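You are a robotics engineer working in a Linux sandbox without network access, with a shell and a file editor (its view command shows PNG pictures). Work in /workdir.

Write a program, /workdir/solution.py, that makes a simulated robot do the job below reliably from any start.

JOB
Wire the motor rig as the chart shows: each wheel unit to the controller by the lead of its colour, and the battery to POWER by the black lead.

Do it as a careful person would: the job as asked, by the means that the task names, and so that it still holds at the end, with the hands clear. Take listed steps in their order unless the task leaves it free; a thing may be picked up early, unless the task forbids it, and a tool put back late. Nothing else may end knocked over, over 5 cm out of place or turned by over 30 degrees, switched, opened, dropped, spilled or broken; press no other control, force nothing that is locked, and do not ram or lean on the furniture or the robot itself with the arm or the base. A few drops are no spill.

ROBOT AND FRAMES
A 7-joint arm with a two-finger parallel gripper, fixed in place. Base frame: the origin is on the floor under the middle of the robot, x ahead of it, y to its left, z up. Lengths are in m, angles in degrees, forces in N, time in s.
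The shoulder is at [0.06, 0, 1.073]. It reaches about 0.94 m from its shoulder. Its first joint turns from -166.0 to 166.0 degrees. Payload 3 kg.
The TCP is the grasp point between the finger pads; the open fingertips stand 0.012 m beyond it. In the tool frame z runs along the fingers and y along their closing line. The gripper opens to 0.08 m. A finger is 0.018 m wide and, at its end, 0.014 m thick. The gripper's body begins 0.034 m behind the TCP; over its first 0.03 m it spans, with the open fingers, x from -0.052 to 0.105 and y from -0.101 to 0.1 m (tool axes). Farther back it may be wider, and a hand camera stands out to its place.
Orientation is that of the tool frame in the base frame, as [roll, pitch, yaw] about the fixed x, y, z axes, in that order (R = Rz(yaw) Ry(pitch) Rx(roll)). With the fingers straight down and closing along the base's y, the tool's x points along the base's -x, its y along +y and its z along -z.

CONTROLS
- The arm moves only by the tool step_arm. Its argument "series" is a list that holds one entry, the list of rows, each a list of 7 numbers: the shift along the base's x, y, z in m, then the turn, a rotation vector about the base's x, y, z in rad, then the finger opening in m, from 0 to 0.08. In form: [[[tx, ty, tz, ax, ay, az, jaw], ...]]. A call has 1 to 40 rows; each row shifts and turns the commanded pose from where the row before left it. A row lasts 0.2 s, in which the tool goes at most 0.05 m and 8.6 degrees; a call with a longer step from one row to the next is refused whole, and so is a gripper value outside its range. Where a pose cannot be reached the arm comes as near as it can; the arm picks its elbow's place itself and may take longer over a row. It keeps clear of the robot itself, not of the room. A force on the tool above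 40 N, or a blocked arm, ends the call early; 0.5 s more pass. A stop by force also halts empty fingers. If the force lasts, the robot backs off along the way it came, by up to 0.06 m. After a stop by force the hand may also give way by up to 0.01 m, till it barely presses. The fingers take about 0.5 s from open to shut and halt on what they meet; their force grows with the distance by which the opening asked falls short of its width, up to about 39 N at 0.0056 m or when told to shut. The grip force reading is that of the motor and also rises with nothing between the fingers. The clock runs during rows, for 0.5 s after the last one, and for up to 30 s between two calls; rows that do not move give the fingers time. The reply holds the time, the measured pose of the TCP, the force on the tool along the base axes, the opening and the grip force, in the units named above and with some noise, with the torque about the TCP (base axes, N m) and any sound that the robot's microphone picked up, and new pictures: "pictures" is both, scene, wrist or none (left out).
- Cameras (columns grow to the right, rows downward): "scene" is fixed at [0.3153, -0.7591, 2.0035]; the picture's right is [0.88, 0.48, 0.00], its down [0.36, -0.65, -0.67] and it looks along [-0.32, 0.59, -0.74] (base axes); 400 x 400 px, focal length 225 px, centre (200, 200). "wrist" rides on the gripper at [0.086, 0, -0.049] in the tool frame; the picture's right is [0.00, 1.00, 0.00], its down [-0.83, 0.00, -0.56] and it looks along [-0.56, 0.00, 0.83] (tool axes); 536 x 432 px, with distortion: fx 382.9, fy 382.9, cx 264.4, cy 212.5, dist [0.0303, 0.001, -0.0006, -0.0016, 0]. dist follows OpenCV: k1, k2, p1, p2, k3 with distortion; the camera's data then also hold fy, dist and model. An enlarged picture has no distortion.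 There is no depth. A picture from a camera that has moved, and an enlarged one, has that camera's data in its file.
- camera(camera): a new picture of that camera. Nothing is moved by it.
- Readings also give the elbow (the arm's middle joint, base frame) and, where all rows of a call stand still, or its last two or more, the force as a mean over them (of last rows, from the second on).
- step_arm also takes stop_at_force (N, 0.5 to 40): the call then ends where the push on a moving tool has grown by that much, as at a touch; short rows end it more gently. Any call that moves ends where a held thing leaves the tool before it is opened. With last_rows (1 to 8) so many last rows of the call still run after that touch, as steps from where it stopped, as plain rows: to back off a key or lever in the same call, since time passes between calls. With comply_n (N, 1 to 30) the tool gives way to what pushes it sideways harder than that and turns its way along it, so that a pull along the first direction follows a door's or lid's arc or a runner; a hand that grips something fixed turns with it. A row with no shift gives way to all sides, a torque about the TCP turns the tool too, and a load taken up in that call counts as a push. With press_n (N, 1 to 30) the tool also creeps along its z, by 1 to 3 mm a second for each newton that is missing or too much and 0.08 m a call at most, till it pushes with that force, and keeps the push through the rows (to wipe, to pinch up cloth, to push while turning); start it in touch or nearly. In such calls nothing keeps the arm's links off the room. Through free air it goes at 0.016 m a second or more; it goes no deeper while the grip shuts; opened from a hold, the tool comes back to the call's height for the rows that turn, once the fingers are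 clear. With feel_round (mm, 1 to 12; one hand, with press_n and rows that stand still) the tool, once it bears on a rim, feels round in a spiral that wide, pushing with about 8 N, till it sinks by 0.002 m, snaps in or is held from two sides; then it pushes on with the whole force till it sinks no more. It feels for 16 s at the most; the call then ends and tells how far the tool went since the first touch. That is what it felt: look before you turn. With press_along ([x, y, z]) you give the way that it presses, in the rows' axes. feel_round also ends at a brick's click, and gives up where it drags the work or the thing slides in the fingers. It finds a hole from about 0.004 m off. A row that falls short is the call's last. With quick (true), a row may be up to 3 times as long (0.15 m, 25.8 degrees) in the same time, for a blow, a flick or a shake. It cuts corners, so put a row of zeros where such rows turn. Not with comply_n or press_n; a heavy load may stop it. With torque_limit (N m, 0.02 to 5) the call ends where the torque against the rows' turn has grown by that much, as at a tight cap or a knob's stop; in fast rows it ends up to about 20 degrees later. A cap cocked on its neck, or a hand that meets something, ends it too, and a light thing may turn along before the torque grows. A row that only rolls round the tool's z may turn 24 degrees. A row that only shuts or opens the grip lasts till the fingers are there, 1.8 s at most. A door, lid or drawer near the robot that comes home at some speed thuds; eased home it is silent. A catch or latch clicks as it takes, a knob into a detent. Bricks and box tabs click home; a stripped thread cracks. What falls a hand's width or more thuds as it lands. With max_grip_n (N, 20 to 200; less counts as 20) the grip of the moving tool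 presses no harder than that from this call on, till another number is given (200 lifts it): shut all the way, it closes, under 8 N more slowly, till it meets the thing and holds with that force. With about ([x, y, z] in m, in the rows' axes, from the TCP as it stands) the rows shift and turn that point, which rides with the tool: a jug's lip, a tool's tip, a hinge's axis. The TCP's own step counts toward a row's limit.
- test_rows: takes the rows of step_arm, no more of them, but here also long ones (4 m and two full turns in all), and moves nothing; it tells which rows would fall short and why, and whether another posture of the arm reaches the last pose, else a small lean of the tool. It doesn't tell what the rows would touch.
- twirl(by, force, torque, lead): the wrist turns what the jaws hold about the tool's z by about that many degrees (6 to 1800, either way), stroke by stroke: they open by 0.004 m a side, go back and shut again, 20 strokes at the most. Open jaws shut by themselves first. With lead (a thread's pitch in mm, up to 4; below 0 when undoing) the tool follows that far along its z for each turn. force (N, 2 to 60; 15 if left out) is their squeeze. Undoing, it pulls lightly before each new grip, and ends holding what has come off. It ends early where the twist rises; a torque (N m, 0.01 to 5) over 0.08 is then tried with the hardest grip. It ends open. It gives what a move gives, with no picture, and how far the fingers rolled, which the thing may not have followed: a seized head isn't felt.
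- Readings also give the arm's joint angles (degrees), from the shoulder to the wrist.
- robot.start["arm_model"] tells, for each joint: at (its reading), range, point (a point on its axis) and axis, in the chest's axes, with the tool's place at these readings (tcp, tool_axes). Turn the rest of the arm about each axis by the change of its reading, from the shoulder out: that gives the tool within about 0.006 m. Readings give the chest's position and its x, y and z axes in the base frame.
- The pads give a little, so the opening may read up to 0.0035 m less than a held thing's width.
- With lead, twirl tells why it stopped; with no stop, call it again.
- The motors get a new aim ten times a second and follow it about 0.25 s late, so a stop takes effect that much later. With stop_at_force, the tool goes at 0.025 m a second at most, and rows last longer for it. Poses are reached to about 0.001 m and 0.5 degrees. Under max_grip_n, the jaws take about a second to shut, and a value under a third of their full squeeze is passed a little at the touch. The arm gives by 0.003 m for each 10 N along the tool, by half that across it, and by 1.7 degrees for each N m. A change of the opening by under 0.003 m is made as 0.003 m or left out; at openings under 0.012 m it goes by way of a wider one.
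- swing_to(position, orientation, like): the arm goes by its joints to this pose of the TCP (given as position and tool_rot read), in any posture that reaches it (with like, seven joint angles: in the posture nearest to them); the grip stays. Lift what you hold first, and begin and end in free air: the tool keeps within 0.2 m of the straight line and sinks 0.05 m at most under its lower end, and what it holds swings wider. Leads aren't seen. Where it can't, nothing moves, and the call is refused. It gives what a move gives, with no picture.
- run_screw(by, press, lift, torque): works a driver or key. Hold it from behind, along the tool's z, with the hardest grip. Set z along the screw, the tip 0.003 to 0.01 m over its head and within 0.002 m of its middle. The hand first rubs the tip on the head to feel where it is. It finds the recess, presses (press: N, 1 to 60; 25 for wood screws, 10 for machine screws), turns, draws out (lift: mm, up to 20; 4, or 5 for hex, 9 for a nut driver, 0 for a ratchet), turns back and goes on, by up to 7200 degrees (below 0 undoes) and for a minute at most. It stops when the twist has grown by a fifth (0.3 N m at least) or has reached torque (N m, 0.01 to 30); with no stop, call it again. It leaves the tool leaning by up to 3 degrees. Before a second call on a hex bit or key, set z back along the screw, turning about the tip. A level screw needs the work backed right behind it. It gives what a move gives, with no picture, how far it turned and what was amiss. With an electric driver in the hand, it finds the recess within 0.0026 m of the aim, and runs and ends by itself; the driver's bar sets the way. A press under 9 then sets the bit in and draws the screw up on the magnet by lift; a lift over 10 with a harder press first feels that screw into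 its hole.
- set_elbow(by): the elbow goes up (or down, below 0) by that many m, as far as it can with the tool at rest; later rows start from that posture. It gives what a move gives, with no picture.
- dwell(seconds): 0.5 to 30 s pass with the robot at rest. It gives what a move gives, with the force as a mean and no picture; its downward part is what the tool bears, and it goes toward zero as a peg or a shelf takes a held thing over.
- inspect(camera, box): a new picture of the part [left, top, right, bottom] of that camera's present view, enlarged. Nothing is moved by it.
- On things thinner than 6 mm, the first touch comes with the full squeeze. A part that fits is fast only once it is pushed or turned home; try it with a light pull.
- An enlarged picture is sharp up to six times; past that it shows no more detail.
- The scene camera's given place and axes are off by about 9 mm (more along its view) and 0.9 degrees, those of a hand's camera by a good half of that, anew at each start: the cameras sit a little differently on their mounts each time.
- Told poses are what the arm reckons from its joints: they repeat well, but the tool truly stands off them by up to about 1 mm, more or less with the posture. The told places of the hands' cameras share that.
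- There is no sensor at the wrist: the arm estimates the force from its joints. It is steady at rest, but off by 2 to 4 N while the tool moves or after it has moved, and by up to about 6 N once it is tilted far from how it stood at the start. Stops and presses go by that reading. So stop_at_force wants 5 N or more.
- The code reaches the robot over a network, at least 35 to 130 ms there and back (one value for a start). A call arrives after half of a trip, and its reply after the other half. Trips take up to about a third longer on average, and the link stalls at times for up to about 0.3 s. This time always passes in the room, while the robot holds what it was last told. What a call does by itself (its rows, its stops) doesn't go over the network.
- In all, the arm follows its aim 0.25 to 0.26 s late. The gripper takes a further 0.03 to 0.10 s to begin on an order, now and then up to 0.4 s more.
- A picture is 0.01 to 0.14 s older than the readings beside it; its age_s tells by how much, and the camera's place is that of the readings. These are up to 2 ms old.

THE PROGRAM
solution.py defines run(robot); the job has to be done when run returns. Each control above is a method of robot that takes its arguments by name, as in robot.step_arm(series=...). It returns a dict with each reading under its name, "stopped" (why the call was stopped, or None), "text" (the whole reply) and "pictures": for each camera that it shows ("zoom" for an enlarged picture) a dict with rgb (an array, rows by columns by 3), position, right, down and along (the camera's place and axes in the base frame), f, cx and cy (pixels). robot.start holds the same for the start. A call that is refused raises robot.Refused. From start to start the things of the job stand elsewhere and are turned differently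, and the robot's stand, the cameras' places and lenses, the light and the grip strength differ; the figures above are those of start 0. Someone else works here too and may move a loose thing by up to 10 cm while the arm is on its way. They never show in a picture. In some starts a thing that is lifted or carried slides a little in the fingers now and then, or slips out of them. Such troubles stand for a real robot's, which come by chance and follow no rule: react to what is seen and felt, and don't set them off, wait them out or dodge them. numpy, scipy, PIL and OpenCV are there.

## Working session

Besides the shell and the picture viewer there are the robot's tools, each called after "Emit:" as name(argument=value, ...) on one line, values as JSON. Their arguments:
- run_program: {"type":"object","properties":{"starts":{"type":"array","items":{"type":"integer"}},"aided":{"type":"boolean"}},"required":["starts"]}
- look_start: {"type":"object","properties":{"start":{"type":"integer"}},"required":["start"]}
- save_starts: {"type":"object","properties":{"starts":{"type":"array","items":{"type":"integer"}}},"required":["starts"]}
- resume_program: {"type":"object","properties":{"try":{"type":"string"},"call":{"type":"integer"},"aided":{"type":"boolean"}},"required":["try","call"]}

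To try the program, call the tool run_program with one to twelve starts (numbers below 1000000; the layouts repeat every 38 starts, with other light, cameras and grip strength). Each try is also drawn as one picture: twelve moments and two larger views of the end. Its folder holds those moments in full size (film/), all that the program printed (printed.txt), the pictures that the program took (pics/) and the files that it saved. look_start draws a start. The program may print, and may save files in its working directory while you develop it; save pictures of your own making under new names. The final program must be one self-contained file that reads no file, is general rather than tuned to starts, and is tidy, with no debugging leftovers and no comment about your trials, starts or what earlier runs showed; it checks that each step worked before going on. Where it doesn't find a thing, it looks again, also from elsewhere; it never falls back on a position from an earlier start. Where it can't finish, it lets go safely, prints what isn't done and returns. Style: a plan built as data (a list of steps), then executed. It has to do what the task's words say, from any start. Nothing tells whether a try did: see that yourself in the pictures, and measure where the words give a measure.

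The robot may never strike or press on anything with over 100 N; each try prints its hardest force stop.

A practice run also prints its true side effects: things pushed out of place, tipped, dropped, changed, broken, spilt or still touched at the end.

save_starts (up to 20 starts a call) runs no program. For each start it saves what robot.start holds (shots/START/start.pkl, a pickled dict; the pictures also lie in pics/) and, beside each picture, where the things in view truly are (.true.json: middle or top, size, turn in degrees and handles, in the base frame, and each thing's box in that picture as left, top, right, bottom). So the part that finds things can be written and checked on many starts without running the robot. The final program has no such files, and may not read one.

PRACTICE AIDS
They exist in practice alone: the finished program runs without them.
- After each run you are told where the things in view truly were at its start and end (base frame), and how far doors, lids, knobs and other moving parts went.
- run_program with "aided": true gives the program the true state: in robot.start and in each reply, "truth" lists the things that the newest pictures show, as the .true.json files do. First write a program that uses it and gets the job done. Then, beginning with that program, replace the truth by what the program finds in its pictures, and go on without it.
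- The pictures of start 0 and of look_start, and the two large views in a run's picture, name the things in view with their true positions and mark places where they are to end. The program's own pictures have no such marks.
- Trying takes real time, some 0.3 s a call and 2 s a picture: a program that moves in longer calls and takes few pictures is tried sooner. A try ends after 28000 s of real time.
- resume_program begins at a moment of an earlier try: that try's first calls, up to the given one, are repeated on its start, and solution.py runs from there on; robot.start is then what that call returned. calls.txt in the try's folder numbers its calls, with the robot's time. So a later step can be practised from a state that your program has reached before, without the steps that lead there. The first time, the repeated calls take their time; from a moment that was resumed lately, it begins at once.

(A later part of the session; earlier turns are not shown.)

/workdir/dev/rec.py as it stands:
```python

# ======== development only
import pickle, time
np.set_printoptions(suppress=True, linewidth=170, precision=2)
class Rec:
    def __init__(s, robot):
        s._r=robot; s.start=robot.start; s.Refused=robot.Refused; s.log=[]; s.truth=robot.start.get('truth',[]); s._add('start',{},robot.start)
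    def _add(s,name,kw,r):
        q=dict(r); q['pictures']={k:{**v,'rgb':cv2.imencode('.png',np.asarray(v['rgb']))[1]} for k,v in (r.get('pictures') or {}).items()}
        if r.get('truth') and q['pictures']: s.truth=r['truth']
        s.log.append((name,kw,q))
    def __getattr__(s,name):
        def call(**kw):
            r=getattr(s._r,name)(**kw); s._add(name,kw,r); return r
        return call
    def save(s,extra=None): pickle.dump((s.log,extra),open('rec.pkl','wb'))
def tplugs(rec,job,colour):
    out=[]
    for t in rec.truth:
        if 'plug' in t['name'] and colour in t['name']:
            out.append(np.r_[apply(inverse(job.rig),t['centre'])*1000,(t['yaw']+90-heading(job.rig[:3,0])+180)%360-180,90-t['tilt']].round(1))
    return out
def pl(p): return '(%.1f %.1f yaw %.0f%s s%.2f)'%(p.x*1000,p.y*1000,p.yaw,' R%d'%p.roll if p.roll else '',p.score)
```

Emit:
run_program(starts=[96,97,116,119,120,121,122,123], aided=true)

```text
start 96: the program ran to its end; ended at 467 s after 213 calls; force stops 0; side effects: none; picture: runs/032_start96/film.png
truly, at the start (base frame, m): red motor lead middle [0.339, 0.233, 0.744]; green motor lead middle [0.441, 0.23, 0.743]; green motor plug middle [0.571, 0.259, 0.747], turned -55.0 degrees; blue motor lead middle [0.181, 0.396, 0.743]; black power lead middle [0.443, 0.079, 0.742]; black power plug middle [0.546, 0.164, 0.747], turned -72.0 degrees; black power plug middle [0.576, 0.069, 0.747], turned -72.0 degrees
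truly, at the end (base frame, m): red motor lead middle [0.338, 0.401, 0.758]; red motor plug middle [0.388, 0.522, 0.78], turned -45.0 degrees; red motor plug middle [0.463, 0.447, 0.78], turned -45.0 degrees; green motor lead middle [0.487, 0.26, 0.758]; green motor plug middle [0.495, 0.415, 0.78], turned -45.0 degrees; green motor plug middle [0.635, 0.275, 0.78], turned -45.0 degrees; blue motor lead middle [0.352, 0.417, 0.76]; blue motor plug middle [0.317, 0.593, 0.78], turned -45.0 degrees; blue motor plug middle [0.528, 0.382, 0.78], turned -45.0 degrees; black power lead middle [0.555, 0.194, 0.759]; black power plug middle [0.561, 0.35, 0.78], turned -45.0 degrees; black power plug middle [0.713, 0.197, 0.779], turned -45.0 degrees
filled 8 0:RANDOM 38:drag1 110:drag1 134:drag0 157:search3 186:drag1 | 0.8 1.0 1.0 0.2 0.5 0.5 0.0 0.8

start 97: the program ran to its end; ended at 540 s after 267 calls; force stops 0; side effects: none; picture: runs/032_start97/film.png
truly, at the start (base frame, m): red motor lead middle [0.355, 0.378, 0.743]; red motor plug middle [0.407, 0.501, 0.747], turned -45.0 degrees; red motor plug middle [0.478, 0.431, 0.747], turned -45.0 degrees; green motor lead middle [0.461, 0.268, 0.743]; green motor plug middle [0.549, 0.369, 0.747], turned -63.0 degrees; green motor plug middle [0.594, 0.28, 0.747], turned -63.0 degrees; blue motor lead middle [0.222, 0.51, 0.743]; blue motor plug middle [0.355, 0.516, 0.747], turned -66.0 degrees; black power lead middle [0.49, 0.143, 0.743]; black power plug middle [0.515, 0.274, 0.747], turned -31.0 degrees; black power plug middle [0.599, 0.22, 0.747], turned -32.0 degrees
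truly, at the end (base frame, m): red motor lead middle [0.368, 0.442, 0.757]; red motor plug middle [0.423, 0.558, 0.78], turned -45.0 degrees; red motor plug middle [0.498, 0.483, 0.78], turned -45.0 degrees; green motor lead middle [0.522, 0.297, 0.756]; green motor plug middle [0.53, 0.45, 0.779], turned -45.0 degrees; green motor plug middle [0.671, 0.31, 0.78], turned -45.0 degrees; blue motor lead middle [0.386, 0.455, 0.76]; blue motor plug middle [0.352, 0.628, 0.78], turned -45.0 degrees; blue motor plug middle [0.563, 0.417, 0.78], turned -46.0 degrees; black power lead middle [0.593, 0.226, 0.759]; black power plug middle [0.596, 0.385, 0.78], turned -45.0 degrees; black power plug middle [0.749, 0.232, 0.78], turned -45.0 degrees
filled 8 0:RANDOM 78:in row 1: the held thing left the tool;  103:drag0 132:drag1 155:drag0 160:fingers missed plug 162:drag0 165:POP 169:plug has to be freed fro 204:drag0 229:not every plug is home 232:search2 240:drag1 | 0.5 0.8 1.0 0.2 1.2 0.2 0.2 0.2

start 116: the program ran to its end; ended at 461 s after 221 calls; force stops 0; side effects: none; picture: runs/032_start116/film.png
truly, at the start (base frame, m): red motor lead middle [0.163, 0.528, 0.743]; red motor plug middle [0.255, 0.625, 0.747], turned -66.0 degrees; red motor plug middle [0.296, 0.534, 0.747], turned -66.0 degrees; green motor lead middle [0.294, 0.362, 0.743]; green motor plug middle [0.354, 0.481, 0.747], turned -49.0 degrees; green motor plug middle [0.42, 0.405, 0.747], turned -49.0 degrees; blue motor lead middle [0.069, 0.471, 0.738]; blue motor plug middle [0.126, 0.591, 0.747], turned -48.0 degrees; blue motor plug middle [0.194, 0.517, 0.747], turned -46.0 degrees; black power lead middle [0.409, 0.313, 0.743]; black power plug middle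 [0.493, 0.416, 0.747], turned -61.0 degrees; black power plug middle [0.542, 0.329, 0.747], turned -61.0 degrees
truly, at the end (base frame, m): red motor lead middle [0.228, 0.583, 0.758]; red motor plug middle [0.282, 0.699, 0.78], turned -45.0 degrees; red motor plug middle [0.357, 0.624, 0.78], turned -45.0 degrees; green motor lead middle [0.377, 0.44, 0.759]; green motor plug middle [0.389, 0.591, 0.78], turned -45.0 degrees; green motor plug middle [0.529, 0.451, 0.78], turned -45.0 degrees; blue motor lead middle [0.247, 0.594, 0.76]; blue motor plug middle [0.211, 0.77, 0.78], turned -45.0 degrees; blue motor plug middle [0.422, 0.559, 0.78], turned -45.0 degrees; black power lead middle [0.449, 0.371, 0.758]; black power plug middle [0.454, 0.527, 0.78], turned -45.0 degrees; black power plug middle [0.607, 0.374, 0.78], turned -45.0 degrees
filled 8 0:RANDOM 59:drag1 89:drag1 141:drag1 164:drag0 193:drag1 194:elbow | 0.2 0.8 0.5 0.8 0.8 0.5 0.2 0.8

start 119: the program ran to its end; ended at 428 s after 208 calls; force stops 0; side effects: none; picture: runs/032_start119/film.png
truly, at the start (base frame, m): red motor lead middle [0.262, 0.408, 0.743]; green motor lead middle [0.383, 0.348, 0.743]; blue motor lead middle [0.171, 0.502, 0.743]; black power lead middle [0.53, 0.227, 0.743]; black power plug middle [0.64, 0.303, 0.747], turned -78.0 degrees; black power plug middle [0.662, 0.205, 0.747], turned -78.0 degrees
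truly, at the end (base frame, m): red motor lead middle [0.295, 0.515, 0.759]; red motor plug middle [0.352, 0.628, 0.78], turned -45.0 degrees; red motor plug middle [0.427, 0.553, 0.78], turned -45.0 degrees; green motor lead middle [0.45, 0.367, 0.758]; green motor plug middle [0.46, 0.521, 0.78], turned -45.0 degrees; green motor plug middle [0.6, 0.381, 0.78], turned -45.0 degrees; blue motor lead middle [0.324, 0.527, 0.771]; blue motor plug middle [0.282, 0.699, 0.78], turned -45.0 degrees; blue motor plug middle [0.492, 0.488, 0.779], turned -44.0 degrees; black power lead middle [0.521, 0.298, 0.759]; black power plug middle [0.525, 0.456, 0.78], turned -45.0 degrees; black power plug middle [0.678, 0.303, 0.78], turned -45.0 degrees
filled 8 0:RANDOM 116:drag0 123:plug has to be freed fro 181:drag1 | 0.8 0.0 1.0 0.8 1.0 -0.2 0.0 0.2

start 120: the program ran to its end; ended at 564 s after 264 calls; force stops 1, the hardest at 40 N; side effects: none; picture: runs/032_start120/film.png
truly, at the start (base frame, m): red motor lead middle [0.346, 0.493, 0.743]; red motor plug middle [0.397, 0.617, 0.747], turned -45.0 degrees; red motor plug middle [0.468, 0.546, 0.747], turned -45.0 degrees; green motor lead middle [0.343, 0.445, 0.744]; green motor plug middle [0.419, 0.555, 0.747], turned -57.0 degrees; green motor plug middle [0.473, 0.471, 0.747], turned -57.0 degrees; blue motor lead middle [0.224, 0.61, 0.743]; blue motor plug middle [0.275, 0.733, 0.747], turned -44.0 degrees; blue motor plug middle [0.347, 0.663, 0.747], turned -44.0 degrees; black power lead middle [0.406, 0.261, 0.742]; black power plug middle [0.467, 0.38, 0.747], turned -49.0 degrees; black power plug middle [0.533, 0.305, 0.747], turned -49.0 degrees
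truly, at the end (base frame, m): red motor lead middle [0.345, 0.536, 0.756]; red motor plug middle [0.388, 0.664, 0.78], turned -45.0 degrees; red motor plug middle [0.463, 0.589, 0.78], turned -45.0 degrees; green motor lead middle [0.487, 0.402, 0.758]; green motor plug middle [0.495, 0.556, 0.78], turned -45.0 degrees; green motor plug middle [0.635, 0.416, 0.78], turned -45.0 degrees; blue motor lead middle [0.352, 0.558, 0.763]; blue motor plug middle [0.317, 0.734, 0.78], turned -45.0 degrees; blue motor plug middle [0.528, 0.524, 0.78], turned -45.0 degrees; black power lead middle [0.557, 0.334, 0.758]; black power plug middle [0.561, 0.491, 0.78], turned -45.0 degrees; black power plug middle [0.713, 0.339, 0.78], turned -45.0 degrees
filled 8 0:RANDOM 35:fingers missed plug 45:drag1 138:drag1 168:drag1 175:plug has to be freed fro 205:search2 206:drag0 212:plug has to be freed fro 245:not every plug is home 246:press | 0.2 0.5 0.0 0.8 0.5 0.8 -0.2 0.8

start 121: the program ran to its end; ended at 1063 s after 416 calls; force stops 0; side effects: none; picture: runs/032_start121/film.png
truly, at the start (base frame, m): red motor lead middle [0.235, 0.396, 0.743]; red motor plug middle [0.275, 0.539, 0.747], turned -23.0 degrees; red motor plug middle [0.336, 0.455, 0.747], turned -33.0 degrees; green motor lead middle [0.375, 0.351, 0.744]; green motor plug middle [0.425, 0.473, 0.747], turned -39.0 degrees; green motor plug middle [0.497, 0.408, 0.747], turned -48.0 degrees; blue motor lead middle [0.125, 0.569, 0.743]; blue motor plug middle [0.181, 0.69, 0.747], turned -47.0 degrees; blue motor plug middle [0.249, 0.617, 0.747], turned -47.0 degrees; black power lead middle [0.367, 0.297, 0.743]; black power plug middle [0.427, 0.417, 0.747], turned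 -47.0 degrees; black power plug middle [0.493, 0.341, 0.747], turned -49.0 degrees
truly, at the end (base frame, m): red motor lead middle [0.335, 0.612, 0.779]; red motor plug middle [0.317, 0.663, 0.78], turned -44.0 degrees; red motor plug middle [0.392, 0.589, 0.78], turned 135.0 degrees; green motor lead middle [0.409, 0.41, 0.76]; green motor plug middle [0.424, 0.556, 0.78], turned -45.0 degrees; green motor plug middle [0.565, 0.416, 0.78], turned -44.0 degrees; blue motor lead middle [0.283, 0.56, 0.756]; blue motor plug middle [0.246, 0.734, 0.78], turned -45.0 degrees; blue motor plug middle [0.457, 0.523, 0.78], turned -45.0 degrees; black power lead middle [0.483, 0.337, 0.758]; black power plug middle [0.49, 0.491, 0.78], turned -45.0 degrees; black power plug middle [0.642, 0.339, 0.78], turned -45.0 degrees
filled 8 0:RANDOM 73:drag0 95:drag0 117:drag0 122:fingers missed plug 124:drag0 130:plug has to be freed fro 144:plug has to be freed fro 173:POP 181:drag1 233:not every plug is home 240:search6 246:plug has to be turned fi 260:search7 266:plug has to be freed fro 267:in row 4: the force on the tool changed  275:elbow 282:search6 287:fingers missed plug 294:search6 295:elbow 296:drag0 301:fingers missed plug 308:search6 309:drag0 314:fingers missed plug 322:search7 328:plug has to be freed fro 329:in row 5: the force on the tool changed  343:search2 367:not every plug is home 374:fingers missed plug 377:drag0 382:in row 2: the force on the tool changed  390:search2 | 0.8 1.0 0.8 0.8 0.5 0.8 0.5 0.8

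start 122: the program ran to its end; ended at 475 s after 219 calls; force stops 0; side effects: none; picture: runs/032_start122/film.png
truly, at the start (base frame, m): red motor lead middle [0.323, 0.413, 0.743]; green motor lead middle [0.485, 0.31, 0.743]; blue motor lead middle [0.229, 0.589, 0.743]; black power lead middle [0.591, 0.145, 0.743]; black power plug middle [0.554, 0.273, 0.747], turned -6.0 degrees; black power plug middle [0.654, 0.263, 0.747], turned -6.0 degrees
truly, at the end (base frame, m): red motor lead middle [0.342, 0.538, 0.759]; red motor plug middle [0.388, 0.664, 0.78], turned -45.0 degrees; red motor plug middle [0.463, 0.589, 0.78], turned -45.0 degrees; green motor lead middle [0.481, 0.408, 0.758]; green motor plug middle [0.495, 0.556, 0.78], turned -45.0 degrees; green motor plug middle [0.635, 0.416, 0.78], turned -45.0 degrees; blue motor lead middle [0.353, 0.559, 0.758]; blue motor plug middle [0.317, 0.734, 0.78], turned -45.0 degrees; blue motor plug middle [0.528, 0.524, 0.78], turned -45.0 degrees; black power lead middle [0.554, 0.336, 0.758]; black power plug middle [0.561, 0.491, 0.78], turned -45.0 degrees; black power plug middle [0.713, 0.338, 0.779], turned -45.0 degrees
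filled 8 0:RANDOM 101:drag1 131:drag1 161:drag1 163:search2 192:drag1 | 0.5 0.5 1.0 1.0 0.8 0.8 -0.8 0.8

start 123: the program ran to its end; ended at 492 s after 222 calls; force stops 0; side effects: none; picture: runs/032_start123/film.png
truly, at the start (base frame, m): red motor lead middle [0.392, 0.41, 0.743]; red motor plug middle [0.475, 0.516, 0.747], turned -60.0 degrees; red motor plug middle [0.525, 0.429, 0.747], turned -60.0 degrees; green motor lead middle [0.584, 0.208, 0.743]; green motor plug middle [0.585, 0.342, 0.747], turned -22.0 degrees; green motor plug middle [0.677, 0.303, 0.747], turned -23.0 degrees; blue motor lead middle [0.269, 0.492, 0.743]; blue motor plug middle [0.389, 0.55, 0.747], turned -43.0 degrees; black power lead middle [0.531, 0.143, 0.743]; black power plug middle [0.535, 0.275, 0.747], turned -22.0 degrees; black power plug middle [0.627, 0.238, 0.747], turned -24.0 degrees
truly, at the end (base frame, m): red motor lead middle [0.411, 0.469, 0.757]; red motor plug middle [0.458, 0.593, 0.78], turned -45.0 degrees; red motor plug middle [0.533, 0.518, 0.78], turned -45.0 degrees; green motor lead middle [0.558, 0.329, 0.758]; green motor plug middle [0.566, 0.485, 0.78], turned -43.0 degrees; green motor plug middle [0.706, 0.346, 0.78], turned -45.0 degrees; blue motor lead middle [0.427, 0.485, 0.764]; blue motor plug middle [0.388, 0.664, 0.78], turned -45.0 degrees; blue motor plug middle [0.598, 0.453, 0.78], turned -45.0 degrees; black power lead middle [0.628, 0.262, 0.76]; black power plug middle [0.631, 0.421, 0.78], turned -45.0 degrees; black power plug middle [0.784, 0.268, 0.78], turned -45.0 degrees
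filled 8 0:RANDOM 80:drag1 82:search2 106:search3 135:drag1 165:drag1 195:drag1 | 0.0 0.0 1.0 0.2 0.0 0.2 0.2 0.2
```

```bash
cd /workdir/dev; cat b.sh; bash b.sh; mkdir -p v3; cp p[0-9]_*.py ../solution.py v3/; wc ../solution.py; ls
```

```text
#!/bin/bash
cd /workdir/dev; if [ -n "$1" ]; then cat p[0-9]_*.py rec.py $1 > ../solution.py; else cat p[0-9]_*.py > ../solution.py; fi; python3 -m py_compile ../solution.py; rm -rf ../__pycache__
 1465  8763 70257 ../solution.py
b.sh
ba0.py
bak3
base.py
cam.py
cmdtrack.py
drag.py
e1.py
e2.py
e3.py
e4.py
e5.py
e6.py
e6x.py
e7.py
e8.py
e8h.py
e8x.py
e9.py
ed.py
el.py
fl.py
held
hv.py
j.py
mk8.py
mkheld.py
mkres.py
mont.py
p1_head.py
p2_vision.py
p3_held.py
p4_arm.py
p5_job.py
picks.pkl
pv.py
rec.py
replay.py
rows.pkl
stops.py
t1.py
t10.py
t11.py
t12.py
t13.py
t14.py
t15.py
t16.py
t17.py
t18.py
t19.py
t2.py
t3.py
t4.py
t5.py
t6.py
t7.py
t8.py
t9.py
th.py
th2.py
th3.py
v1
v2
v3
```

```bash
cd /workdir; sed -n 1,420p solution.py
```

```text
"""Wire the motor rig: every lead joins the two sockets of its colour.

Poses are 4 x 4 matrices. The rig's frame has its origin amid the controller's
sockets, x into their face, y to the left and z up. A plug's frame has its origin
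in the middle of the plug's body and x along the pins.
"""
import itertools
from contextlib import suppress
from dataclasses import dataclass, replace
from functools import cached_property, lru_cache, partial
from typing import Callable

import cv2
import numpy as np
from scipy import ndimage
from scipy.optimize import least_squares
from scipy.spatial.transform import Rotation

MM = 0.001
COLOURS = ("red", "green", "blue", "black")

# The parts.
PANEL = (36 * MM, 28 * MM)      # coloured field round each socket
SOCKET_PITCH = 46 * MM          # on the controller
SOCKET_HEIGHT = 40 * MM         # above the table
BODY_LENGTH = 26 * MM
BODY_HEIGHT = 14 * MM
BODY_WIDTH = {"red": 20 * MM, "green": 20 * MM, "blue": 20 * MM, "black": 14 * MM}
PIN_LENGTH = {"red": 9 * MM, "green": 9 * MM, "blue": 9 * MM, "black": 9.5 * MM}
SLEEVE_LENGTH = 10 * MM         # strain relief behind the body
LEAD_LENGTH = 0.45

# The hand.
LEAN = 10.0                     # degrees by which the fingers point toward the pins
LOOK_JAW = 40 * MM
PAD_GIVE = 0.9 * MM             # the opening reads this much less than a held plug's width
GRIP_HEIGHT = 11 * MM           # TCP above the plug's middle: the fingertips stay above leads on the table
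TRAVEL_HEIGHT = 42 * MM         # TCP above the sockets
REST_HEIGHT = GRIP_HEIGHT + BODY_HEIGHT / 2 - SOCKET_HEIGHT     # TCP with the plug on the table
PUSH_LIMIT = 23.0               # N, till the click
SEAT_FORCE = 13.0               # N, after the click
CATCH_FORCE = 12.0              # N: the hand, the plug or a lead is caught on something
ATTEMPTS = 6                    # for one plug
ROUNDS = 3                      # of plugging in and checking

# Places from which to search for a plug: x, y from its socket, z and heading.
LOOKOUTS = [(-0.17, 0, 0.25, 0), (-0.22, 0.2, 0.25, 0), (-0.22, -0.2, 0.25, 0), (-0.05, 0, 0.1, 0),
            (-0.1, 0.15, 0.14, 20), (-0.1, -0.15, 0.14, -20), (-0.1, 0.3, 0.14, 0), (-0.1, -0.3, 0.14, 0),
            (-0.3, 0, 0.25, 0)]


class Trouble(Exception):
    """A step did not work."""


# ---------------------------------------------------------------- geometry

def pose(x=0.0, y=0.0, z=0.0, yaw=0.0, pitch=0.0, roll=0.0):
    frame = np.eye(4)
    frame[:3, :3] = Rotation.from_euler("xyz", [roll, pitch, yaw], degrees=True).as_matrix()
    frame[:3, 3] = x, y, z
    return frame


def hand(x, y, z, yaw=0.0, lean=LEAN):
    """Tool pose with the fingers down and the camera looking along the heading yaw."""
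    return pose(x, y, z, yaw, 180.0 - lean)


inverse = np.linalg.inv


def apply(frame, points):
    return np.asarray(points) @ frame[:3, :3].T + frame[:3, 3]


def shifted(frame, shift):
    moved = frame.copy()
    moved[:3, 3] += shift
    return moved


def raised(frame, height):
    return shifted(frame, [0.0, 0.0, height])


def turn_between(start, end):
    return Rotation.from_matrix(end[:3, :3] @ start[:3, :3].T).as_rotvec()


def heading(vector):
    return np.degrees(np.arctan2(vector[1], vector[0]))


def grid(*axes):
    return np.array(list(itertools.product(*axes)), float)


# ---------------------------------------------------------------- pictures

class Mount:
    """Where the hand camera sits on the tool: as the robot tells it, and as measured."""

    def __init__(self):
        self.samples = []
        self.told = np.eye(4)
        self.error = np.zeros(6)    # shift at the TCP (m), then turn about it (degrees)

    def note(self, tool, camera):
        self.samples.append(inverse(tool) @ camera)
        samples = np.array(self.samples)
        self.told[:3, :3] = Rotation.from_matrix(samples[:, :3, :3]).mean().as_matrix()
        self.told[:3, 3] = np.median(samples[:, :3, 3], axis=0)

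    def measured(self, error=None):
        return pose(*(self.error if error is None else error)) @ self.told


class View:
    """One picture of the hand camera."""

    def __init__(self, picture, mount, jaw):
        self.rgb = np.asarray(picture["rgb"], np.float32)
        self.size = np.array(self.rgb.shape[1::-1])
        self.focal = np.array([picture["f"], picture.get("fy", picture["f"])])
        self.centre = np.array([picture["cx"], picture["cy"]])
        self.dist = np.array(picture.get("dist", np.zeros(5)), float)
        self.told = np.eye(4)
        self.told[:3] = np.column_stack([picture[k] for k in ("right", "down", "along", "position")])
        self.mount = mount
        self.jaw = jaw

    @property
    def tool(self):
        return self.told @ inverse(self.mount.told)

    def camera(self, error=None):
        return self.tool @ self.mount.measured(error)

    def project(self, frame, points, error=None):
        """Pixels of points that are given in frame."""
        seen = apply(inverse(self.camera(error)) @ frame, points)
        depth = np.maximum(seen[..., 2], 5 * MM)
        a, b = np.clip(seen[..., 0] / depth, -3, 3), np.clip(seen[..., 1] / depth, -3, 3)
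        k1, k2, p1, p2, k3 = self.dist
        r = a * a + b * b
        gain = 1 + r * (k1 + r * (k2 + r * k3))
        bent = [a * gain + 2 * p1 * a * b + p2 * (r + 2 * a * a),
                b * gain + p1 * (r + 2 * b * b) + 2 * p2 * a * b]
        return np.stack(bent, axis=-1) * self.focal + self.centre

    def rays(self, pixels):
        """Directions, in the base frame, in which these pixels look."""
        flat = (np.asarray(pixels, float) - self.centre) / self.focal
        flat = cv2.undistortPoints(flat.reshape(-1, 1, 2), np.eye(3), self.dist).reshape(-1, 2)
        return np.c_[flat, np.ones(len(flat))] @ self.camera()[:3, :3].T

    def holds(self, pixels, margin=1):
        return np.all((pixels >= margin) & (pixels <= self.size - 1 - margin), axis=-1)

    @cached_property
    def unhidden(self):
        """1 where the picture shows the room, 0 where it shows a finger."""
        mask = np.ones(self.rgb.shape[:2], np.float32)
        tip = grid([-10, 10], [-1, 16], [-7, 12.5]) * MM
        shank = np.r_[grid([-11, 11], [-1, 19], [-5]), grid([-12, 12], [-1, 36], [-25])] * MM
        for side, part in itertools.product((-1, 1), (tip, shank)):
            corners = (part + [0, self.jaw / 2, 0]) * [1, side, 1]
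            fill_hull(mask, self.project(self.tool, corners), 0)
        return mask

    @cached_property
    def colours(self):
        """Where the picture has each colour, judged against the greys round about."""
        rgb = self.balanced
        red, green, blue = np.moveaxis(rgb, 2, 0)
        value = rgb.max(axis=2)
        small = np.clip(100 * value[::8, ::8], 0, 255).astype(np.uint8)
        around = cv2.resize(cv2.medianBlur(small, 21), value.shape[::-1]) / 100
        return {"red": (red > 1.75 * green) & (red > 1.6 * blue),
                "green": (green > 1.35 * red) & (green > 1.2 * blue),
                "blue": (blue > 1.6 * red) & (blue > 1.3 * green),
                "yellow": (green > 2 * blue) & (red > green) & (red < 1.75 * green),
                "black": (value < 0.62 * np.clip(around, 0.75, 1.3)) & (value - rgb.min(axis=2) < 0.13)}

    def mask(self, colour):
        return self.colours[colour] * self.unhidden

    def other_leads(self, colour):
        return np.max([self.mask(other) for other in COLOURS if other != colour], axis=0)

    @cached_property
    def balanced(self):
        """The picture scaled so that its usual grey is 1, 1, 1."""
        rgb = cv2.GaussianBlur(self.rgb, (0, 0), 0.8) + 4
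        some = rgb[::4, ::4].reshape(-1, 3)
        value = some.max(axis=1)
        grey = (some.min(axis=1) > 0.68 * value) & (value > 0.5 * np.median(value))
        return rgb / (np.median(some[grey], axis=0) if grey.any() else np.median(value))


def fill_hull(image, points, value):
    hull = cv2.convexHull(np.round(np.asarray(points) * 16).astype(np.int32))
    cv2.fillConvexPoly(image, hull, value, shift=4)


def sample(image, pixels):
    """The image's values at these pixels; 0 outside it."""
    table = pixels.reshape(-1, pixels.shape[-2], 2).astype(np.float32)
    parts = [cv2.remap(image, table[i:i + 30000], None, cv2.INTER_LINEAR) for i in range(0, len(table), 30000)]
    return np.concatenate(parts).reshape(pixels.shape[:-1] + image.shape[2:])


def along_edges(edges, count):
    """Evenly spread points on edges (..., 2 ends, 2), and the edges' normals."""
    run = edges[..., 1, :] - edges[..., 0, :]
    points = edges[..., :1, :] + np.linspace(0, 1, count)[:, None] * run[..., None, :]
    normals = run[..., ::-1] * [1, -1] / (np.linalg.norm(run, axis=-1, keepdims=True) + 1e-9)
    return points, normals


def contrast(view, edges, gap):
    """Mean change of colour across each edge, along its normal; 0 outside the picture."""
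    image = cv2.GaussianBlur(view.rgb, (0, 0), 0.6 * gap)
    points, normals = along_edges(edges, 10)
    across = gap * normals[..., None, :]
    inside = view.holds(points, gap)[..., None]
    change = (sample(image, points + across) - sample(image, points - across)) * inside
    return change.sum(axis=-2) / np.maximum(inside.sum(axis=-2), 3)


def trace(view, edges, reach, visible):
    """For each expected edge: the nearest true edge's place, its normal and a weight."""
    points, normals = along_edges(edges, 24)
    steps = np.arange(-reach - 2, reach + 2.01, 0.25)
    strip = points[:, None] + steps[:, None, None] * normals[:, None, None]
    usable = view.holds(strip)
    if visible is not None:
        usable &= sample(visible, strip) > 0.99
    usable = usable.all(axis=1)[:, None, :, None]
    profile = (sample(view.rgb, strip) * usable).sum(axis=2) / np.maximum(usable.sum(axis=2), 1)
    slope = 4 * np.linalg.norm(ndimage.gaussian_filter1d(profile, 3.5, axis=1, order=1, mode="nearest"), axis=2)
    best = 8 + np.argmax((slope * np.exp(-0.5 * (steps / reach) ** 2))[:, 8:-8], axis=1)
    index = np.arange(len(edges))
    for _ in range(4):
        best += np.argmax([slope[index, best + k] for k in (-1, 0, 1)], axis=0) - 1
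    low, peak, high = (slope[index, best + k] for k in (-1, 0, 1))
    offset = steps[best] + 0.125 * np.clip((high - low) / (2 * peak - low - high + 1e-9), -1, 1)
    found = (peak >= low) & (peak >= high) & (usable.mean(axis=(1, 2, 3)) > 0.7)
    weight = found * np.clip((peak - 0.5) / 3, 0, 1)
    return edges.mean(axis=1) + offset[:, None] * normals, normals, weight


def fit_edges(views, model, start, spread, reaches, noise=0.3, visible=None, prior=None):
    """Adjust the parameters till model(view, parameters), edges in pixels, lies on the pictures.

    Returns the parameters and, for each view and edge, whether the edge was seen there.
    """
    values, spread = np.array(start, float), np.array(spread, float)
    prior = values if prior is None else np.array(prior, float)
    visible = visible or [None] * len(views)
    for reach in reaches:
        traced = [trace(v, model(v, values), reach, m) for v, m in zip(views, visible)]
        places, normals, weights = (np.array(part) for part in zip(*traced))

        def misses(scaled):
            middles = np.array([model(v, prior + scaled * spread).mean(axis=1) for v in views])
            return ((middles - places) * normals).sum(axis=2) / noise

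        scaled = least_squares(lambda s: np.r_[(misses(s) * weights).ravel(), s],
                               (values - prior) / spread, loss="cauchy", f_scale=reach, max_nfev=30).x
        values = prior + scaled * spread
    return values, (weights > 0.1) & (np.abs(misses(scaled)) < 4)


# ---------------------------------------------------------------- the fingers as a gauge

def finger_edges(jaw):
    """End and back of both black pads in the tool frame, their normals pointing off the pad."""
    edges = MM * np.array([[[9, 1.5, 9.5], [9, 8, 9.5]], [[9, 9.4, 8], [9, 9.4, 5.5]], [[9, 9.4, 5], [9, 9.4, 0]]])
    edges += [0, jaw / 2, 0]
    return np.r_[edges, edges[:, ::-1] * [1, -1, 1]]


def gauge_camera(views, search):
    """Measure the camera's shift on the tool from where the pictures show the finger pads."""
    mount = views[0].mount
    if search:
        steps = np.arange(-16, 16.1, 1.0) * MM
        shifts = grid(steps, steps, 2 * steps[2:-2]) @ mount.told[:3, :3].T
        score = 0
        for view in views:
            edges = view.project(view.tool, finger_edges(view.jaw) - shifts[:, None, None], np.zeros(6))
            score = score + np.sqrt(np.maximum(contrast(view, edges, 3).min(axis=-1), 0)).sum(axis=1)
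        mount.error[:3] = shifts[np.argmax(score)]

    def model(view, shift):
        return view.project(view.tool, finger_edges(view.jaw), np.r_[shift, mount.error[3:]])

    mount.error[:3], seen = fit_edges(views, model, mount.error[:3], [10 * MM] * 3, (5, 2))
    return seen.mean() > 0.55


# ---------------------------------------------------------------- the rig

@dataclass(eq=False)
class Socket:
    colour: str
    unit: str
    y: float                # along the rig
    filled: bool = False
    tries: int = 0          # how often a plug has been pushed at it

    @property
    def seat(self):
        """The frame of a plug that is home."""
        return pose(-BODY_LENGTH / 2, self.y)

    def __str__(self):
        return f"{self.colour} lead to the {self.unit}"


def panel_scores(view, mask, rig, middles):
    """How well a panel of the mask's colour fits at each of these places of the rig's frame (up to 1)."""
    inner = np.r_[grid([0], np.linspace(-15, 15, 7), [-11, -6, 6, 11]), grid([0], [-15, 15], [0])] * MM
    outer = np.r_[grid([0], [-22, 22], [-9, -3, 3, 9]), grid([0], [-14, -10, 10, 14], [-17, 17.5])] * MM
    inner, outer = (view.project(rig, np.asarray(middles)[:, None] + part) for part in (inner, outer))
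    score = sample(mask, inner).mean(axis=1) - sample(mask, outer).mean(axis=1)
    return score * view.holds(outer).all(axis=1)


def spot_controller(view):
    """The rig's frame from three evenly spaced panels in red, green and blue, or None."""
    masks = [view.mask(colour) for colour in COLOURS]
    spots = []
    for index, mask in enumerate(masks[:3]):
        solid = cv2.morphologyEx(mask.astype(np.uint8), cv2.MORPH_OPEN, np.ones((2, 2), np.uint8))
        _, _, stats, centres = cv2.connectedComponentsWithStats(solid, connectivity=4)
        centres = centres[1:][stats[1:, cv2.CC_STAT_AREA] > 50] - 0.5
        if len(centres):
            spots += [(index, ray / -ray[2]) for ray in view.rays(centres) if ray[2] < -0.2]
    best, best_score = None, 0.6
    for trio in itertools.permutations(spots, 3):
        order, (left, middle, right) = zip(*trio)
        span = np.linalg.norm(left - right)
        if len(set(order)) < 3 or np.linalg.norm(left + right - 2 * middle) >= 0.12 * span:
            continue
        drop = 2 * SOCKET_PITCH / span
        rig = pose(*(view.camera()[:3, 3] + drop * middle), yaw=heading(left - right) - 90)
        if not 0.15 < drop < 0.7 or rig[:3, 0] @ middle < 0:
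            continue
        score = np.mean([panel_scores(view, masks[index], rig, [[0, k * SOCKET_PITCH, 0]])[0]
                         for index, k in zip(order, (1, 0, -1))])
        power = panel_scores(view, masks[3], rig, grid([0], [-2, 2], [0]) * SOCKET_PITCH)
        if score > best_score and power.max() > 0.4:
            best, best_score = rig @ pose(y=(np.argmax(power) - 0.5) * SOCKET_PITCH), score
    return best


def spot_sockets(views, rig):
    """The sockets that the pictures show: for each colour one on the controller and one beside it."""
    ys = np.arange(-0.5, 0.5, MM)
    middles = np.outer(ys, [0, 1, 0])
    flanks = middles[:, None] + grid([0], [-27, -24, 24, 27], [-5, 5]) * MM
    yellow = np.max([sample(view.mask("yellow"), view.project(rig, flanks)).mean(axis=1) for view in views], axis=0)
    beside = np.abs(ys) > 3.2 * SOCKET_PITCH
    zones = {"controller": np.abs(ys) < 2 * SOCKET_PITCH, "wheel unit": beside, "battery": beside * yellow}
    sockets = []
    for colour in COLOURS:
        masks = [ndimage.maximum_filter(view.mask(colour), 3 if colour == "black" else 1) for view in views]
        scores = np.max([panel_scores(view, mask, raised(rig, height * MM), middles) - 0.01 * abs(height)
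                         for view, mask in zip(views, masks) for height in (0, -4, 4, -8, 8)], axis=0)
        scores = ndimage.gaussian_filter1d(scores, 3)
        for unit in ("controller", "battery" if colour == "black" else "wheel unit"):
            if (scores * zones[unit]).max() > 0.4:
                sockets.append(Socket(colour, unit, ys[np.argmax(scores * zones[unit])]))
    return sockets


def align_rig(views, rig, sockets):
    """Shift the rig's frame to where the coloured panels agree best over all pictures."""
    steps = np.arange(-30, 30.1) * MM
    shifts = grid(steps, steps[24:-24:2], steps)
    score = 0
    for view, socket in itertools.product(views, sockets):
        middle = [0, socket.y, 0]
        if socket.colour != "black" and view.holds(view.project(rig, middle), 70):
            mask = cv2.GaussianBlur(view.mask(socket.colour), (0, 0), 2)
            score = score + panel_scores(view, mask, rig, shifts + middle)
    return rig @ pose(*shifts[np.argmax(score)])


def panel_edges(ys):
    w, h = PANEL[0] / 2, PANEL[1] / 2
    quarter = np.array([[[0, w, 0], [0, w, h - 3 * MM]], [[0, 3 * MM, h], [0, w - 3 * MM, h]]])
    outline = np.concatenate([quarter * signs for signs in grid([1], [-1, 1], [-1, 1])])
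    return np.concatenate([outline + [0, y, 0] for y in ys])


def fit_rig(views, rig, sockets, reaches, camera_play):
    """Fit the rig, its sockets and the camera's turn on the tool to the panels' outlines.

    Returns the rig's frame and, for each view and socket, the share of the outline that fits.
    """
    mount = views[0].mount

    def moved(values):
        x, z, yaw, roll = values[:4]
        return rig @ pose(x, 0, z, yaw, 0, roll)

    def model(view, values):
        return view.project(moved(values), panel_edges(values[7:]), np.r_[mount.error[:3], values[4:7]])

    ys = [socket.y for socket in sockets]
    spread = [20 * MM, 20 * MM, 3, 0.05] + [camera_play] * 3 + [10 * MM] * len(ys)
    values, seen = fit_edges(views, model, np.r_[np.zeros(4), mount.error[3:], ys], spread, reaches,
                             visible=[view.unhidden for view in views], prior=np.r_[np.zeros(7), ys])
    mount.error[3:] = values[4:7]
    for socket, y in zip(sockets, values[7:]):
        socket.y = y
```

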